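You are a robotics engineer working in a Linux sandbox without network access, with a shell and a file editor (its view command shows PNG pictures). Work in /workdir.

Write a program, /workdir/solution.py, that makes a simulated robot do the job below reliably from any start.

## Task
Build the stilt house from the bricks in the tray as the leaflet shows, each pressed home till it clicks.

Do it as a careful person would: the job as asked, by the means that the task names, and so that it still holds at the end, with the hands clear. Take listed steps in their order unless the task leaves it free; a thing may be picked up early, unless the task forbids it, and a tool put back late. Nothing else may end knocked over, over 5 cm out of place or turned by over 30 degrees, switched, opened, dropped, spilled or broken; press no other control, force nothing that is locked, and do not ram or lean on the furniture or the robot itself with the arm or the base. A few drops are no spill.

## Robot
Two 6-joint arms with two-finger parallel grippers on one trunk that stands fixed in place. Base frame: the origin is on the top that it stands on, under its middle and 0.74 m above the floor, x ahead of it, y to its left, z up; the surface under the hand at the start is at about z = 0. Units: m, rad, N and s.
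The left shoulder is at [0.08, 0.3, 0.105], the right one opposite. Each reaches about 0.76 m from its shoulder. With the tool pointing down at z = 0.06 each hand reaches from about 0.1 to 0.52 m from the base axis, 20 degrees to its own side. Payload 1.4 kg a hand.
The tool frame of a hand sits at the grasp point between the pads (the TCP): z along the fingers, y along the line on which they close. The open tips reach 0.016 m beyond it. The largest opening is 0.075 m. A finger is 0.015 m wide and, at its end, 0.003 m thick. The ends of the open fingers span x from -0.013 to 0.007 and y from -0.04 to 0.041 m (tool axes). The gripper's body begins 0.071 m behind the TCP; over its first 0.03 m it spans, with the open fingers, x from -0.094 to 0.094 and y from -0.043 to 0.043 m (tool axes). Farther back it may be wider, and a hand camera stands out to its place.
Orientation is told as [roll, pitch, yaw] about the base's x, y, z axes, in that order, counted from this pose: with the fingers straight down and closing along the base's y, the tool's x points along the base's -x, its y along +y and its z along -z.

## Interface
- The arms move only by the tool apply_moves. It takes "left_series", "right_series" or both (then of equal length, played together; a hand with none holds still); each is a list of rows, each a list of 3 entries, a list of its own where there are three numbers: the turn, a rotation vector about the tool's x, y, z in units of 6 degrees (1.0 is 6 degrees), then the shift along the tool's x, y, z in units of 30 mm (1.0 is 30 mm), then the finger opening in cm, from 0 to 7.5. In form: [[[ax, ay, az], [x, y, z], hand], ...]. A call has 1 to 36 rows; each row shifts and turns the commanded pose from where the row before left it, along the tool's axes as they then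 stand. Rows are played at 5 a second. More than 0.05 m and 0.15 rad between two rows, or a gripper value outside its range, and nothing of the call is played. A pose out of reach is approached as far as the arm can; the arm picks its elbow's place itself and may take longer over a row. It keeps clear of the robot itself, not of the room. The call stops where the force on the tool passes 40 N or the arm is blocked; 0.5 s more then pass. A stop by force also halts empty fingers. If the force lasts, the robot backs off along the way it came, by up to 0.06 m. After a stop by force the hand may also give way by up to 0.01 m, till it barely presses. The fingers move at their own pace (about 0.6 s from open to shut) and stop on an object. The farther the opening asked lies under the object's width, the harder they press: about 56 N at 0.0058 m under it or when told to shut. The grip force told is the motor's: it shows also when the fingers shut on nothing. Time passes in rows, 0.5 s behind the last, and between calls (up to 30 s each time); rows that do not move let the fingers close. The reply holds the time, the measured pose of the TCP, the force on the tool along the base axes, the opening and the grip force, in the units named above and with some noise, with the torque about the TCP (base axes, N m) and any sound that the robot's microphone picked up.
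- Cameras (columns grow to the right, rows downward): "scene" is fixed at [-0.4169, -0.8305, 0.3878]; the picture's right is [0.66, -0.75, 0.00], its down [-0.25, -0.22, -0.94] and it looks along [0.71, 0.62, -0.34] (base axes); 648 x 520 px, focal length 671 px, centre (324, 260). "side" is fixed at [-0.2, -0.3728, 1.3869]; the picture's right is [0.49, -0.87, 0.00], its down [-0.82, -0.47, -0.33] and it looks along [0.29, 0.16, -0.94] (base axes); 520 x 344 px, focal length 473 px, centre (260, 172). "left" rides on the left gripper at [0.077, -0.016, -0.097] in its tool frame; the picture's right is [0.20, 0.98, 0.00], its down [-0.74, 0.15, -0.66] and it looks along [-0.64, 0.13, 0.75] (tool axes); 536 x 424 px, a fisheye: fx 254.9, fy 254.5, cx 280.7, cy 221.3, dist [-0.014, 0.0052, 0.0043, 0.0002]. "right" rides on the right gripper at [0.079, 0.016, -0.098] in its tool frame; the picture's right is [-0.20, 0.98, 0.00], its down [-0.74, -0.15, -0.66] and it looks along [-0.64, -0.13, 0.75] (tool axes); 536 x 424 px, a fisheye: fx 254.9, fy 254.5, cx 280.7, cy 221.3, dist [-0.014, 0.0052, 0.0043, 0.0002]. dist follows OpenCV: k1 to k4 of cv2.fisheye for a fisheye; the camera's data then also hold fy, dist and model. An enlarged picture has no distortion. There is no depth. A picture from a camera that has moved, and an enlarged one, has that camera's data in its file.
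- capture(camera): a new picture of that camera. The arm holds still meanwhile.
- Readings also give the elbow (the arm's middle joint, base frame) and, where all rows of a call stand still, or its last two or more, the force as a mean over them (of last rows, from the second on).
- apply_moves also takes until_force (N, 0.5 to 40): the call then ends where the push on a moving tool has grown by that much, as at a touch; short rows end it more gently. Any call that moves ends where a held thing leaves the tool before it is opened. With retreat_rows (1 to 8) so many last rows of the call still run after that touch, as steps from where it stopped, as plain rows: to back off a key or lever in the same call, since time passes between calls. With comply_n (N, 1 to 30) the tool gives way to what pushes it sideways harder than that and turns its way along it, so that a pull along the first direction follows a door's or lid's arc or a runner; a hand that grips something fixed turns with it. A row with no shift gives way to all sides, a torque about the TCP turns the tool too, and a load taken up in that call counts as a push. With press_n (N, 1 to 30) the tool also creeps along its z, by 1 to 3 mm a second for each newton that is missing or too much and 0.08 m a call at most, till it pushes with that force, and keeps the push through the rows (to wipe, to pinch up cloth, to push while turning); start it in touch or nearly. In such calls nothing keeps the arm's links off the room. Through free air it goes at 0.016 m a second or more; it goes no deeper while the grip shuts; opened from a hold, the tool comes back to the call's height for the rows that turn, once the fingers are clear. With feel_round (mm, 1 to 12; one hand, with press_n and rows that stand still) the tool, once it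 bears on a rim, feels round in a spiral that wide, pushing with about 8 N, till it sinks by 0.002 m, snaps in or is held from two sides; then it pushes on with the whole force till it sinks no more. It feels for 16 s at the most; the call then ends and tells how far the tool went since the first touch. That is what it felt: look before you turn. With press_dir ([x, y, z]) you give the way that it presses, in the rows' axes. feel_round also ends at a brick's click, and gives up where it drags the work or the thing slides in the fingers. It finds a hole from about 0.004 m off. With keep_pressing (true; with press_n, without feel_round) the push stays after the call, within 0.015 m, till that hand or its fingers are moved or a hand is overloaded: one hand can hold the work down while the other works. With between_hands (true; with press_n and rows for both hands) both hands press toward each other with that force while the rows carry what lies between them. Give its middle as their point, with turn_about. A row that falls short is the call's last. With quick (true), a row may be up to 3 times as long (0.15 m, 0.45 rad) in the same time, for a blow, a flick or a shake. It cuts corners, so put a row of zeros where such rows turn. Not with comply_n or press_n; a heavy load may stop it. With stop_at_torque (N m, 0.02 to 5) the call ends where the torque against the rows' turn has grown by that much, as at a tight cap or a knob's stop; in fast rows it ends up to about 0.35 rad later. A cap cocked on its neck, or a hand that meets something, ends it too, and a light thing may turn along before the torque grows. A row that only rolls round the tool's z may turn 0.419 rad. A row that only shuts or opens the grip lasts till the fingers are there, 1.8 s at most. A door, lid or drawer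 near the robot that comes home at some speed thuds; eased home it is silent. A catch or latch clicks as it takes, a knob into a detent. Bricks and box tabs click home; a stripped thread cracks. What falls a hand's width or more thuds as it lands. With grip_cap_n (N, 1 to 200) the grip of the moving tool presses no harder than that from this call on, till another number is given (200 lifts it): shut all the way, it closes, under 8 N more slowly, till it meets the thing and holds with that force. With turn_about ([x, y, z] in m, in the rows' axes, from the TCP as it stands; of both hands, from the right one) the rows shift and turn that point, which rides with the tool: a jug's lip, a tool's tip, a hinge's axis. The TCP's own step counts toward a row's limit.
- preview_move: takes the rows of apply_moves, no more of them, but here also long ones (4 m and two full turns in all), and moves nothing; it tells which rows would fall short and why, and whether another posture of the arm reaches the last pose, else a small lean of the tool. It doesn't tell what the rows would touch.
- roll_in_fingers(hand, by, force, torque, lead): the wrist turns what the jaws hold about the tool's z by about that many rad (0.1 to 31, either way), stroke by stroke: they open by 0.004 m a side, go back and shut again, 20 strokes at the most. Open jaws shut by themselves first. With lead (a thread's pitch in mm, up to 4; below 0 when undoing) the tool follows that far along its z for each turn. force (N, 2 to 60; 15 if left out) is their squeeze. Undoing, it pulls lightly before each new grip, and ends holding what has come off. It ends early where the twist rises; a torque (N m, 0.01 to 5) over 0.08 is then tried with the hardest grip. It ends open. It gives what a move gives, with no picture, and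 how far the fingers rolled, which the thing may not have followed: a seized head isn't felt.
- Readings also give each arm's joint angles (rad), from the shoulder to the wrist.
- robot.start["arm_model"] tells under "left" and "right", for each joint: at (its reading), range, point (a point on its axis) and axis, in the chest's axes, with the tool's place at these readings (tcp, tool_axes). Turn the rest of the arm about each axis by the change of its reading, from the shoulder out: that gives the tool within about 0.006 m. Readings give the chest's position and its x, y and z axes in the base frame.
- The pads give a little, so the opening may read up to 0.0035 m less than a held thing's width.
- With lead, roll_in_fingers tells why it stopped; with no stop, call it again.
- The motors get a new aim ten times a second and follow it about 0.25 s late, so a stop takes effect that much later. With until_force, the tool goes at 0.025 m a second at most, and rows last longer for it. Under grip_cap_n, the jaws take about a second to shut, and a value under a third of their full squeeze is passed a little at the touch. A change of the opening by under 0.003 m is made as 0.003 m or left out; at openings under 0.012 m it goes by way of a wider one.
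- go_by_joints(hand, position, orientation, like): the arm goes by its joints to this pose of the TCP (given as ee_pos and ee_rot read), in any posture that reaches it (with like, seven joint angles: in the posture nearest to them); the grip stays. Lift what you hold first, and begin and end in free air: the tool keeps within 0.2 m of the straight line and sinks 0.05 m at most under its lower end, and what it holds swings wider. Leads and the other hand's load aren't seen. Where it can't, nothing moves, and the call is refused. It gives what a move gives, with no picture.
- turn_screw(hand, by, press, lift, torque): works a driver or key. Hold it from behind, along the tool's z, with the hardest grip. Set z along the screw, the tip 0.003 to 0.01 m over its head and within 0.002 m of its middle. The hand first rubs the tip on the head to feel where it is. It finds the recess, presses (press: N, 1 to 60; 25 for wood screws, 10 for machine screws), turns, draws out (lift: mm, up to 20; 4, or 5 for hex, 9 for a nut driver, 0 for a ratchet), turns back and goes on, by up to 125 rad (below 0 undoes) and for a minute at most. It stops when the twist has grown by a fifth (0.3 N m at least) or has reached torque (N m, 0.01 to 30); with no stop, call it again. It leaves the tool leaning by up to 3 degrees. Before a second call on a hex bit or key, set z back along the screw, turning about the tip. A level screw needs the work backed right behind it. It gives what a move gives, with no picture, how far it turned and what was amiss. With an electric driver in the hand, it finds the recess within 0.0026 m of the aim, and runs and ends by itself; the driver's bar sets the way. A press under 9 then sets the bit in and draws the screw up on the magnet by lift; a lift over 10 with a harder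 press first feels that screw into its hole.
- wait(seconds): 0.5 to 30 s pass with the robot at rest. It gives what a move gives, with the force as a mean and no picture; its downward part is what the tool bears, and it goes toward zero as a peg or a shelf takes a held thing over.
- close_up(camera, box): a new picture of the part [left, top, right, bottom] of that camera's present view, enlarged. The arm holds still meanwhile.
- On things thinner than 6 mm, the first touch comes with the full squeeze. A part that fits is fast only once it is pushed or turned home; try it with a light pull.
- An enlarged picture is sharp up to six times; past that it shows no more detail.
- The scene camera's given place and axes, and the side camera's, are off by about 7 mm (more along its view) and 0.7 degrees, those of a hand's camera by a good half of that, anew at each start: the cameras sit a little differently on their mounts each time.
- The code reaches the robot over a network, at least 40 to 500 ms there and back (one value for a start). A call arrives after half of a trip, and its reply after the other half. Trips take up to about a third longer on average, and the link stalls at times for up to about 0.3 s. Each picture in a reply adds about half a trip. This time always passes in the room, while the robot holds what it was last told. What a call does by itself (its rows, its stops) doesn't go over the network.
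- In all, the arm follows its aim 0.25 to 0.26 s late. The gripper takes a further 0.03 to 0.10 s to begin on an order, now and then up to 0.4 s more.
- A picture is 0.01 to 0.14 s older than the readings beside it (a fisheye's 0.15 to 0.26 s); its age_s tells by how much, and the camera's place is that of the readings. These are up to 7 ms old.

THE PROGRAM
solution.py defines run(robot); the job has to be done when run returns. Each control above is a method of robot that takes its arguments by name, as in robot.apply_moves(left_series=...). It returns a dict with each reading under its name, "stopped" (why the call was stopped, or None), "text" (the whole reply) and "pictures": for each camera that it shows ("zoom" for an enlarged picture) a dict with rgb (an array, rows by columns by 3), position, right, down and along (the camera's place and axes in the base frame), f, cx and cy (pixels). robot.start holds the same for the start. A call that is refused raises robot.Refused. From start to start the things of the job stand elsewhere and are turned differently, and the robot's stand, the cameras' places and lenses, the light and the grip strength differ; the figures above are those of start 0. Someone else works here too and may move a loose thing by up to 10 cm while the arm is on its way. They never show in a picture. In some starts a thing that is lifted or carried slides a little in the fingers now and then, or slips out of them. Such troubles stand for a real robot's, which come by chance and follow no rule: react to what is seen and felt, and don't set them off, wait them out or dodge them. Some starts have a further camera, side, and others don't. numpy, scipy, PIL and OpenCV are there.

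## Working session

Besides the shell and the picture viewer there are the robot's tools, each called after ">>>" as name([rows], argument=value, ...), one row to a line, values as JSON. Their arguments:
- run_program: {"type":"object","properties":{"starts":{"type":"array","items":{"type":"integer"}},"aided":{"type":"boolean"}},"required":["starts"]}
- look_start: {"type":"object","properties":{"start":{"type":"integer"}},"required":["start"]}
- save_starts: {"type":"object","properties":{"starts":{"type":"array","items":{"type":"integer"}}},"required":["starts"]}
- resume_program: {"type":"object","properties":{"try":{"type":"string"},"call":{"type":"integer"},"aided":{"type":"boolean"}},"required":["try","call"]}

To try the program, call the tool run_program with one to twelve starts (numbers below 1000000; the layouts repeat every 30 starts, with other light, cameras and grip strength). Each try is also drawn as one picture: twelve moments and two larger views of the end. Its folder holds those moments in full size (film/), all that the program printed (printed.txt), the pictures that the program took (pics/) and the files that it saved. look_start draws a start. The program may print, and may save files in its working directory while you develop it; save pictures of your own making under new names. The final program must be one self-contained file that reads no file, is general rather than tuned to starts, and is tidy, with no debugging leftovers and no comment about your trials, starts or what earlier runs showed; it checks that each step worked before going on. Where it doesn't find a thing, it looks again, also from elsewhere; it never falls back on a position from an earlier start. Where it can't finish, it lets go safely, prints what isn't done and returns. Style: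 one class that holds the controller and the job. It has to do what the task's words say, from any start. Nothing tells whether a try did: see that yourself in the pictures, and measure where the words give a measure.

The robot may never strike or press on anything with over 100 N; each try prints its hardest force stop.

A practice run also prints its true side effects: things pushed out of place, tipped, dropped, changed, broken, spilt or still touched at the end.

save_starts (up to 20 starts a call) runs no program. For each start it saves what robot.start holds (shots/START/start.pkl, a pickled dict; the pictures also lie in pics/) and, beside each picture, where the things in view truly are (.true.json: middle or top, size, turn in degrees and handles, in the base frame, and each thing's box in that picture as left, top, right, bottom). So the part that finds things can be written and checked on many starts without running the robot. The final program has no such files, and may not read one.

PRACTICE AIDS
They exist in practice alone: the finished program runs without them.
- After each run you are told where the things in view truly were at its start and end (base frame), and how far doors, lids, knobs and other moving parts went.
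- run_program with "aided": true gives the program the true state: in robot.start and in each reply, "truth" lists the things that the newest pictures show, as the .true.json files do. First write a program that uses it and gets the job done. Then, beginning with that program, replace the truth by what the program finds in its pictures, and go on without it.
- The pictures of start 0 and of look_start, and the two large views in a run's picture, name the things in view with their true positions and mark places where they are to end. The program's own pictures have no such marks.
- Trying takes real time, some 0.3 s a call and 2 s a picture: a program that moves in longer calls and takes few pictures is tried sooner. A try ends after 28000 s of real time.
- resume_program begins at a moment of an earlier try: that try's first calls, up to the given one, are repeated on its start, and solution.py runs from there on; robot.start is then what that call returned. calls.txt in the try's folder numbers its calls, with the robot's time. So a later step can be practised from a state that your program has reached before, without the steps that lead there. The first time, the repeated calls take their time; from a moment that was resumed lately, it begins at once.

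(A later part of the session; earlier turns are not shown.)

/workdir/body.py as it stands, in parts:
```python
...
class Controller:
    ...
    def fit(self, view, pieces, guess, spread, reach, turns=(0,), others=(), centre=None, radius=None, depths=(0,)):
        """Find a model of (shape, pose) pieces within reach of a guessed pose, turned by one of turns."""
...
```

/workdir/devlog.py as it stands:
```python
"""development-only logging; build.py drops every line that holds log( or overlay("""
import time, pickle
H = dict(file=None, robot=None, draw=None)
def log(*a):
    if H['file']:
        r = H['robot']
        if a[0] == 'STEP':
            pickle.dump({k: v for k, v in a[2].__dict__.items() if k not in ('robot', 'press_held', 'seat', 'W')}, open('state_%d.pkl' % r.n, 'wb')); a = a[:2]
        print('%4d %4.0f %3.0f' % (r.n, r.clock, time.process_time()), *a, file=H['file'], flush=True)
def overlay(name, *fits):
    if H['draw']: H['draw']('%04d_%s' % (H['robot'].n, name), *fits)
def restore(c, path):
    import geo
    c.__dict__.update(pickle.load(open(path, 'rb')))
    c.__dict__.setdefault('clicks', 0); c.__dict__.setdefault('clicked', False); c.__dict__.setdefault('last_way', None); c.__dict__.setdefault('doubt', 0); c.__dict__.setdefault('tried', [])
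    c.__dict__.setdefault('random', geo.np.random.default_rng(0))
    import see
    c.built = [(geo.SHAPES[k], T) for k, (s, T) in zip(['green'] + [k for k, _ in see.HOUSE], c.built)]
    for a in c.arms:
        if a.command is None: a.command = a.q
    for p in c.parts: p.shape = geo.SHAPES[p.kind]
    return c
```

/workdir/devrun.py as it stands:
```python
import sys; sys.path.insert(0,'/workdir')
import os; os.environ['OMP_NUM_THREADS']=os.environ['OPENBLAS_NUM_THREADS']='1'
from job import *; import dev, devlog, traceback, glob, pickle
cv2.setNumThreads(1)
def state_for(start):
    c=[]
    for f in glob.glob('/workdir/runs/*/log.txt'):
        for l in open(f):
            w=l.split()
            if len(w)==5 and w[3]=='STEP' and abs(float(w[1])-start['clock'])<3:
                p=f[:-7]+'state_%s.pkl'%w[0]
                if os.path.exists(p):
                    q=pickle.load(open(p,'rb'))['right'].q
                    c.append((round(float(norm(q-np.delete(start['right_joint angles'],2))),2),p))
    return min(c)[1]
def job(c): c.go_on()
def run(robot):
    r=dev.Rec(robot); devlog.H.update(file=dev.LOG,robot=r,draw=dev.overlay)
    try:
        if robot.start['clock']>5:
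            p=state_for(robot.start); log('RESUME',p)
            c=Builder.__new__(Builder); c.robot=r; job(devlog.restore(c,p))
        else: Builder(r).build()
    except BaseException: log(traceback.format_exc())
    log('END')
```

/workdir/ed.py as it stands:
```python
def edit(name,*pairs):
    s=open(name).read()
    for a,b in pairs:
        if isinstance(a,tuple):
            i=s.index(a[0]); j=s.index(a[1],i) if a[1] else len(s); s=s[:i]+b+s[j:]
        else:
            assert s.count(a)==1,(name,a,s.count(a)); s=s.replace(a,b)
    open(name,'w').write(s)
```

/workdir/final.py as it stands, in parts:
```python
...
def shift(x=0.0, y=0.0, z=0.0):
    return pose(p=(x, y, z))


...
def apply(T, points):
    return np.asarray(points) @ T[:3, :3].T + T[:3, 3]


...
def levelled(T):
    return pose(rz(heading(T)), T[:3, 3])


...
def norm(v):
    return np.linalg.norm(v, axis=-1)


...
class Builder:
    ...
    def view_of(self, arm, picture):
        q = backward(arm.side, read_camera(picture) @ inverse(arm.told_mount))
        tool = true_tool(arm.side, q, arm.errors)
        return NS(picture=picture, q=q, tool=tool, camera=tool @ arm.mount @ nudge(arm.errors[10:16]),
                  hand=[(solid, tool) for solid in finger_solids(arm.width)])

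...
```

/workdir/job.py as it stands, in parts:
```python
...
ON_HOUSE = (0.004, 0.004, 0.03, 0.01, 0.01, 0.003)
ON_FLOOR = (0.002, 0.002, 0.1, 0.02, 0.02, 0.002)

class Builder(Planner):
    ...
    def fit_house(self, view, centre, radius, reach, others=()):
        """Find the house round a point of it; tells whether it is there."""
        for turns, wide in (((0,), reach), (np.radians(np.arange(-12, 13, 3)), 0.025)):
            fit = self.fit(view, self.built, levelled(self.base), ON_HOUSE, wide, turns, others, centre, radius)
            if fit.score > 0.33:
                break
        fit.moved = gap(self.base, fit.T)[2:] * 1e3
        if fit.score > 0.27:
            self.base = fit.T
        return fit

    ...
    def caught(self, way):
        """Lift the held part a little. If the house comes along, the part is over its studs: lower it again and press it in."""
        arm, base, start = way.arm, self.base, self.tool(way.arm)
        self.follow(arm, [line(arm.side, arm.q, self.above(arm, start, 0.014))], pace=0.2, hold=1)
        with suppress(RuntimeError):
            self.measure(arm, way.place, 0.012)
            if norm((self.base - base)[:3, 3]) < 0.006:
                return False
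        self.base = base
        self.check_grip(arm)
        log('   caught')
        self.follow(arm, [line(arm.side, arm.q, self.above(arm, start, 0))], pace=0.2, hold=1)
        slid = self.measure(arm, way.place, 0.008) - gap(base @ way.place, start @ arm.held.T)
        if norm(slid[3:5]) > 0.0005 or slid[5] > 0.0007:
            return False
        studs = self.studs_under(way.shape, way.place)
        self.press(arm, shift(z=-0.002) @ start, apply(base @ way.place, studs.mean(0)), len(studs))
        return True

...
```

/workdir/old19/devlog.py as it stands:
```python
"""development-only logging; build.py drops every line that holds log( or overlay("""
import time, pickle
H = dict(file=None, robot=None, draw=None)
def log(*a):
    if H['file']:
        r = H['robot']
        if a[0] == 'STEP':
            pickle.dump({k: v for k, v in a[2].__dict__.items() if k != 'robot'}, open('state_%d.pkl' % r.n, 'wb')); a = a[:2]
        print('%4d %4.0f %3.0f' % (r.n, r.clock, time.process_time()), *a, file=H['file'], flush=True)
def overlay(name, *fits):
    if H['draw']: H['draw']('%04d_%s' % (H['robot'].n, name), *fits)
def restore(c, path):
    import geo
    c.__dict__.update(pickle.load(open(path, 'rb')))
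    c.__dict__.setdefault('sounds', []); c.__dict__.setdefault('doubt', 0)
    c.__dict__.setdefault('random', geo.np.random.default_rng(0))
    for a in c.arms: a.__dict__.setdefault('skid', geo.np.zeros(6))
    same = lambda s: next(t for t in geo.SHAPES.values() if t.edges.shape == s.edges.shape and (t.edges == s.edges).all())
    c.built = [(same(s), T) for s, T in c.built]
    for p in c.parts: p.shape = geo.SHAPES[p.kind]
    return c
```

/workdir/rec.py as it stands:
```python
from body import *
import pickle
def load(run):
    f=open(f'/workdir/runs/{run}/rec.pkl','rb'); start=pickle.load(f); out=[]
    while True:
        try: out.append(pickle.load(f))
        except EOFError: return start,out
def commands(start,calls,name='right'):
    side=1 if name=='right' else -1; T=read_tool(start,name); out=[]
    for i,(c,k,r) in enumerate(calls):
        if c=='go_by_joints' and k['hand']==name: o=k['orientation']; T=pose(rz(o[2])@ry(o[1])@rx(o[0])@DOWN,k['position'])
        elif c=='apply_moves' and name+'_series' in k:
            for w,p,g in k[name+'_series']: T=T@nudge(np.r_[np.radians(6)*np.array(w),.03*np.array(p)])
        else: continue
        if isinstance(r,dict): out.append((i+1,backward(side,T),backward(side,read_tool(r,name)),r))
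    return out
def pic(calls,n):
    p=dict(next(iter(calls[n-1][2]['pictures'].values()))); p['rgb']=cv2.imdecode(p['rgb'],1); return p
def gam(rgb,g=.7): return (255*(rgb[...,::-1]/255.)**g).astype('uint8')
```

View /workdir/v/a.jpg

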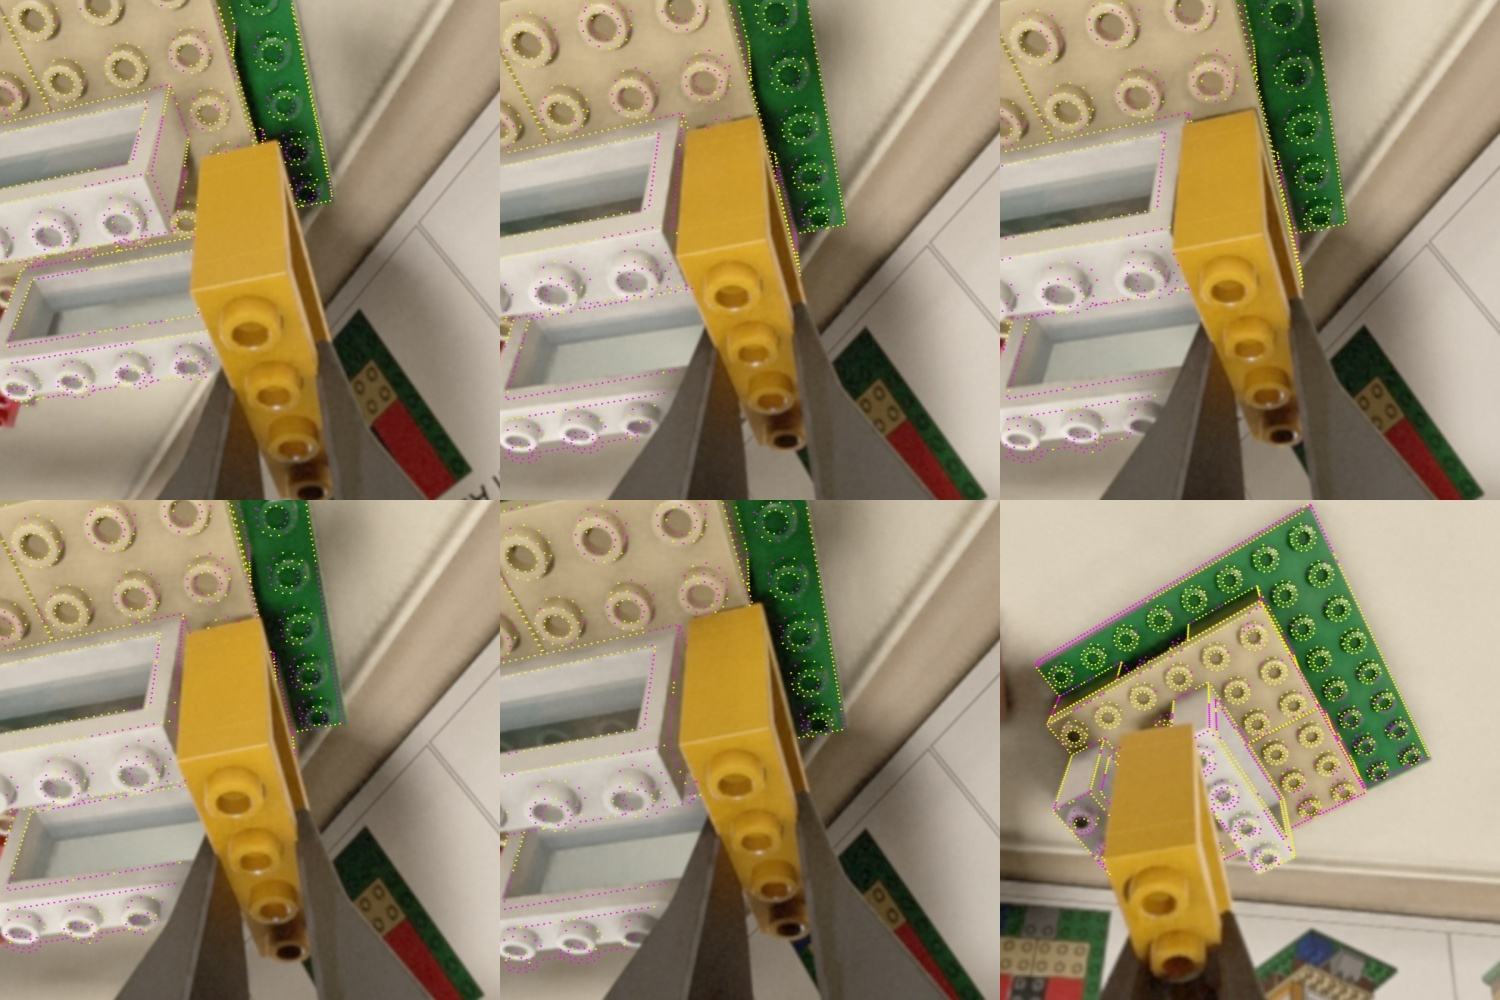

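```bash
cd /workdir && python3 - <<'EOF'
from rec import *
start,calls=load('030_start148')
print([(i+1,c[2]['heard']) for i,c in enumerate(calls) if isinstance(c[2],dict) and c[2].get('heard')])
EOF
awk '$1>=30 && $1<=146' runs/030_start148/log.txt | grep -v "rehearse\|locate\|rows" | cut -c1-150 | awk 'NR<24 || NR>50'; grep measure runs/030_start148/log.txt | awk '{printf "%s:%s ", $1,$5}' | cut -c1-1500
```

```text
[(46, 'click'), (140, 'click'), (179, 'click'), (308, 'click'), (354, 'click'), (393, 'click'), (488, 'click'), (534, 'click'), (715, 'click'), (1161, 'click')]
  30  528   5    measure 0.51 off [-0.6  -3.11 -7.15  0.95 -0.79 10.27] level 5.6 F2 house [ 6.1   0.07 -1.03 -1.05]
  32  531   5    measure 0.51 off [-6.24 10.48 -4.1  -2.04 -6.42  4.55] level -0.4 F11 house [ 1.27 -0.5   0.1   0.49]
  34  534   5    measure 0.51 off [-5.95 10.27 -1.06 -0.54  0.1   4.02] level -0.9 F9 house [2.89 0.21 0.26 0.3 ]
  34  534   5 TEST level -0.9
  36  536   6    caught
  38  538   6    measure 0.52 off [-25.49  11.08   0.18  -0.55   0.09   3.95] level -1.0 F4 house [-1.87  3.05  0.5   0.41]
  39  540   6    push 6 None [0.8, -1.1, 13.1] [-0.07, 0.06, -0.01] tilt [20.48 -1.64 -0.25 -0.24 -2.62 -1.5 ]
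  40  542   6    push 12 None [0.4, -0.8, 17.1] [-0.11, -0.04, 0.06] tilt [18.26 -5.3  -0.01 -0.2  -2.67  1.23]
  41  543   6    push 18 None [0.8, -1.0, 24.0] [-0.14, -0.12, 0.03] tilt [17.14 -7.25  1.12 -0.81 -3.26  1.38]
  42  544   6    push 24 None [-1.8, -2.1, 27.4] [-0.03, -0.28, -0.05] tilt [25.21 -3.96 -0.9   0.11 -3.71  3.82]
  43  546   6    push 24 None [0.1, 1.1, 29.0] [-0.13, -0.29, 0.03] tilt [23.15 -3.76  5.02  2.1  -2.14  3.87]
  44  547   6    push 24 None [-0.4, -2.8, 29.0] [0.04, -0.29, -0.07] tilt [22.39 -1.75 -0.18 -2.85 -6.73  4.04]
  45  549   6    push 24 None [-6.7, -1.2, 27.2] [0.03, -0.71, -0.12] tilt [27.37 -0.2   2.83  1.72 -6.51  4.5 ]
  46  550   6    push 24 click [-0.2, -1.9, 27.3] [-0.08, -0.21, 0.0] tilt [17.2  -6.44 -0.96 -2.74 -1.69  4.08]
  47  552   6    push 0 None [0.7, -0.5, 0.1] [-0.05, 0.01, 0.02] tilt [ 3.65 -4.39 -2.57 -2.1   0.41  1.06]
  50  554   6    inspect 0.53 0.52 [-9.78 -0.61  0.47 -0.04 -0.08  0.13] house [ 5.09  0.5  -1.8   0.03]
  50  554   6 SET beige 1 0.1
  50  554   6 STEP 7
  50  554   7 PLAN white ('white', 'right', 'direct', array([ 297.76, -508.71]), np.float64(1.9), 'lean 0')
  58  568   7    at grip [-1.   -3.12  1.88  0.02 -0.77  1.07]
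  59  570   7    width 14.6 of 15.6 50.3
  62  574   7    held 0.47 [ -7.6  -10.13  -6.91  -0.88  -0.35   0.45]
  62  574   8    measure 0.57 off [-13.55   1.84   6.17  -8.26  -1.32  25.44] level 20.9 F-2 house [-1.18 -0.57  0.37 -0.02]
 106  636  11    caught
 108  638  11    measure 0.52 off [-3.2  -1.6  -5.62  0.76 -0.21  4.48] level -0.1 F1 house [7.96 0.86 0.24 2.33]
 110  641  11    measure 0.56 off [ 3.94 -1.78  9.23  2.68 -2.91  4.38] level -0.2 F10 house [-8.39 -3.92  4.04 -2.19]
 112  644  11    measure 0.56 off [ 1.78 -0.33  2.93 -0.48  1.47  4.64] level 0.1 F9 house [-0.2   0.38  0.01 -0.24]
 114  647  11    measure 0.56 off [ 2.16 -0.59  0.86 -0.52 -0.82  4.46] level -0.1 F10 house [-0.5  -0.02  0.17  0.08]
 116  650  12    measure 0.56 off [-3.52 -4.09  1.65  0.51 -0.23  3.15] level -1.4 F10 house [-2.    0.03  0.18 -0.15]
 116  650  12 TEST level -1.4
 118  652  12    measure 0.35 off [-17.92  -3.12 -13.21   1.15  -0.3    6.75] level 2.2 F-2 house [15.26 -0.33 -1.9   7.19]
 118  652  12    caught
 120  654  12    measure 0.56 off [ 0.94 -1.81 -3.12  0.53 -0.27  3.76] level -0.8 F1 house [ 5.72 -0.36  1.49  0.73]
 122  658  12    measure 0.34 off [12.54  8.61  3.78  0.5  -0.22  3.21] level -1.5 F10 house [-5.15 -1.84  2.77  2.88]
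 122  658  12 TEST level -1.5
 124  660  12    measure 0.34 off [  0.65   4.07 -10.63   0.94  -0.32   5.39] level 0.8 F-2 house [14.89  1.45 -1.59  5.89]
 124  660  12    caught
 126  661  12    measure 0.36 off [15.07  7.54 -6.26  0.62 -0.24  3.9 ] level -0.8 F1 house [16.99  0.31 -0.31  0.59]
 128  664  13    measure 0.33 off [ 8.93  8.65 -3.18  0.53 -0.22  3.24] level -1.5 F3 house [ 1.13 -1.72  1.15 -0.43]
 128  664  13 TEST level -1.5
 130  666  13    measure 0.28 off [ -0.79   7.26 -10.98   1.45  -0.24   7.91] level 3.2 F-3 house [ 9.65  0.22 -1.37  6.44]
 130  666  13    caught
 132  669  13    measure 0.36 off [13.31  6.56 -6.48  0.61 -0.24  3.76] level -0.9 F0 house [1.49 1.07 1.32 0.08]
 133  671  13    push 6 None [-1.1, 0.0, 8.8] [0.02, -0.06, -0.04] tilt [ 0.27  1.94 -1.92  0.12 -0.03 -1.86]
 134  672  13    push 12 None [1.7, 0.3, 16.7] [0.14, -0.19, 0.02] tilt [-1.59  4.02 -1.8   0.09  0.34 -0.41]
 135  674  13    push 18 None [0.7, -0.3, 23.5] [0.25, -0.33, 0.06] tilt [-5.71  0.37  0.14  0.42  0.16 -0.1 ]
 136  675  13    push 18 None [0.7, -0.7, 22.2] [0.3, -0.33, 0.02] tilt [-9.91 -9.15  0.82 -2.19  2.24  0.38]
 137  676  13    push 18 None [-4.1, -4.3, 20.1] [0.47, -0.51, 0.09] tilt [-13.84  -6.93  -2.03   3.01  -2.54   0.43]
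 138  678  13    push 18 None [-5.0, -1.7, 21.6] [0.38, -0.44, 0.04] tilt [-17.94   3.14   0.52   3.06   2.77   0.19]
 139  679  13    push 18 None [0.8, -1.9, 22.2] [0.33, -0.35, 0.09] tilt [-11.3  -13.97  -2.37  -2.26  -2.43   1.04]
 140  681  13    push 24 click [-3.2, -3.6, 26.7] [0.31, -0.37, 0.09] tilt [-18.21  -0.79   0.34   1.11   0.46   3.45]
 141  682  13    push 0 None [-0.5, -0.5, -0.4] [0.06, 0.04, 0.02] tilt [-6.77 -6.42 -0.11  1.47 -0.91  0.63]
 144  685  14    inspect 0.39 0.36 [-8.26 18.57 -2.71  1.25 -0.49  0.59] house [ 1.95 -0.1  -1.43  0.33]
 144  685  14 SET white 1 0.6
 144  685  14 STEP 8
 144  685  14 PLAN white ('white', 'right', 'direct', array([106.26,  63.3 ]), np.float64(2.3), 'lean 0')
28:0.51 30:0.51 32:0.51 34:0.51 38:0.52 62:0.57 64:0.55 66:0.56 68:0.56 70:0.56 72:0.56 74:0.56 76:0.56 78:0.56 80:0.56 82:0.56 84:0.56 86:0.56 88:0.56 90:0.56 92:0.56 94:0.56 96:0.57 98:0.58 100:0.56 102:0.56 104:0.56 106:0.33 108:0.52 110:0.56 112:0.56 114:0.56 116:0.56 118:0.35 120:0.56 122:0.34 124:0.34 126:0.36 128:0.33 130:0.28 132:0.36 156:0.36 158:0.33 160:0.39 162:0.31 164:0.33 166:0.38 168:0.36 172:0.36 195:0.30 197:0.27 201:0.29 203:0.32 205:0.29 236:0.30 238:0.31 240:0.31 242:0.30 244:0.29 246:0.34 248:0.30 250:0.35 252:0.30 254:0.29 256:0.30 258:0.37 260:0.48 262:0.51 266:0.50 268:0.51 272:0.50 274:0.52 278:0.50 280:0.52 284:0.50 286:0.50 288:0.51 292:0.49 294:0.49 296:0.46 298:0.48 300:0.49 302:0.49 306:0.49 340:0.50 342:0.44 344:0.44 346:0.45 350:0.44 370:0.51 373:0.51 375:0.49 377:0.50 379:0.50 383:0.50 385:0.49 389:0.50 409:0.53 412:0.50 414:0.50 416:0.49 418:0.52 420:0.49 422:0.51 424:0.49 426:0.52 428:0.49 430:0.50 432:0.49 434:0.51 436:0.50 438:0.50 440:0.50 442:0.49 444:0.52 446:0.50 448:0.52 450:0.53 452:0.50 454:0.51 456:0.48 458:0.50 460:0.49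 462:0.52 464:0.49 466:0.51 468:0.49 470:0.51 472:0.49 474:0.51 476:0.48 478:0.30 480:0.49 505:0.51 507:0.54 509:0.53 511:0.54 513:0.52 515:0.54 517:0.55 519:0.55 521:0.53 523:0.55 525:0.53 527:0.54 529:0.36 531:0.54 549:0.44 551:0.43 553:0.41 555:0.43 557:0.43 559:0.43 561:0.42 563:0.41 565:0.42 567:0.42 569:0.42 571:0.42 573:0.43 575:0.41 577:0.43 579:0.43 581:0.42 585:0.43 587:0.42 589:0.43 591:0.44 593:0.44 595
```

```bash
cd /workdir && cat rec.py && ls runs/030_start148/state* && cat > t43.py <<'EOF'
from rec import *
from job import *
import devlog
np.set_printoptions(precision=1,suppress=True)
start,calls=load('030_start148')
c=Builder.__new__(Builder); devlog.restore(c,'runs/030_start148/state_183.pkl')
arm=c.right
for n,w in ((183,0.03),(197,0.0146),(205,0.0146),(216,0.0146)):
    arm.width=w
    try: view=c.view_of(arm,pic(calls,n))
    except Exception as e: print(n,e); continue
    centre=apply(c.base@HOUSE[8][1],(0,0,0.01))
    held=[(SHAPES['yellow'],c.base@HOUSE[8][1]@shift(z=0.007))] if n in(197,205) else []
    for spread in (ON_HOUSE,(0.04,0.04,0.03,0.01,0.01,0.006)):
        f=c.fit(view,c.built,levelled(c.base),spread,0.007,(0,),held,centre if n!=216 else None,0.06 if n!=216 else None)
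        print(n,'%.2f'%f.score,gap(c.base,f.T)*1e3)
EOF
python3 t43.py
```

```text
from body import *
import pickle
def load(run):
    f=open(f'/workdir/runs/{run}/rec.pkl','rb'); start=pickle.load(f); out=[]
    while True:
        try: out.append(pickle.load(f))
        except EOFError: return start,out
def commands(start,calls,name='right'):
    side=1 if name=='right' else -1; T=read_tool(start,name); out=[]
    for i,(c,k,r) in enumerate(calls):
        if c=='go_by_joints' and k['hand']==name: o=k['orientation']; T=pose(rz(o[2])@ry(o[1])@rx(o[0])@DOWN,k['position'])
        elif c=='apply_moves' and name+'_series' in k:
            for w,p,g in k[name+'_series']: T=T@nudge(np.r_[np.radians(6)*np.array(w),.03*np.array(p)])
        else: continue
        if isinstance(r,dict): out.append((i+1,backward(side,T),backward(side,read_tool(r,name)),r))
    return out
def pic(calls,n):
    p=dict(next(iter(calls[n-1][2]['pictures'].values()))); p['rgb']=cv2.imdecode(p['rgb'],1); return p
def gam(rgb,g=.7): return (255*(rgb[...,::-1]/255.)**g).astype('uint8')
runs/030_start148/state_0.pkl
runs/030_start148/state_144.pkl
runs/030_start148/state_183.pkl
runs/030_start148/state_312.pkl
runs/030_start148/state_358.pkl
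runs/030_start148/state_397.pkl
runs/030_start148/state_492.pkl
runs/030_start148/state_50.pkl
runs/030_start148/state_538.pkl
runs/030_start148/state_719.pkl
183 0.27 [-6.2  3.3 -2.6  1.3  0.1  0.7]
183 0.41 [-7.2 57.4  5.6 -0.8  0.1  0.1]
197 0.23 [ 0.7 11.7 -1.7  1.2  0.1  2.3]
197 0.48 [-13.2  51.6  -3.4   0.4   0.1   0.6]
205 0.27 [ 2.5  9.4 -0.5  0.7 -0.   3.3]
205 0.48 [-12.9  53.4  -3.6  -0.    0.2   0.8]
216 0.33 [-5.6 22.1 -4.5  1.5 -0.5 -0.9]
216 0.43 [-4.7 55.4  3.   0.5 -0.5 -0.5]
```

```bash
cd /workdir && python3 - <<'EOF'
from ed import edit
edit('job.py',
('''        """Find the house round a point of it; tells whether it is there."""
        for turns, wide in (((0,), reach), (np.radians(np.arange(-12, 13, 3)), 0.025)):
            fit = self.fit(view, self.built, levelled(self.base), ON_HOUSE, wide, turns, others, centre, radius)
            if fit.score > 0.33:
                break
''','''        """Find the house round a point of it: standing as it did, or else tilted, or else shifted and turned."""
        level, fit = levelled(self.base), NS(score=-1)
        for below, guess, spread, wide, turns in ((0, level, ON_HOUSE, reach, (0,)), (0.38, self.base, TILTED, reach, (0,)),
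                                                  (0.33, level, ON_HOUSE, 0.025, np.radians(np.arange(-12, 13, 3)))):
            if fit.score < below:
                other = self.fit(view, self.built, guess, spread, wide, turns, others, centre, radius)
                fit = other if other.score > 1.12 * fit.score else fit
'''),
('''ON_FLOOR = ''','''TILTED = (0.04, 0.04, 0.03, 0.01, 0.01, 0.006)
ON_FLOOR = '''),
('''            if norm((self.base - base)[:3, 3]) < 0.006:''','''            if norm(((self.base - base) @ way.place)[:3, 3]) < 0.006:'''))
EOF
python3 -c "import job" && cp devrun.py solution.py
```

```text
(no output)
```

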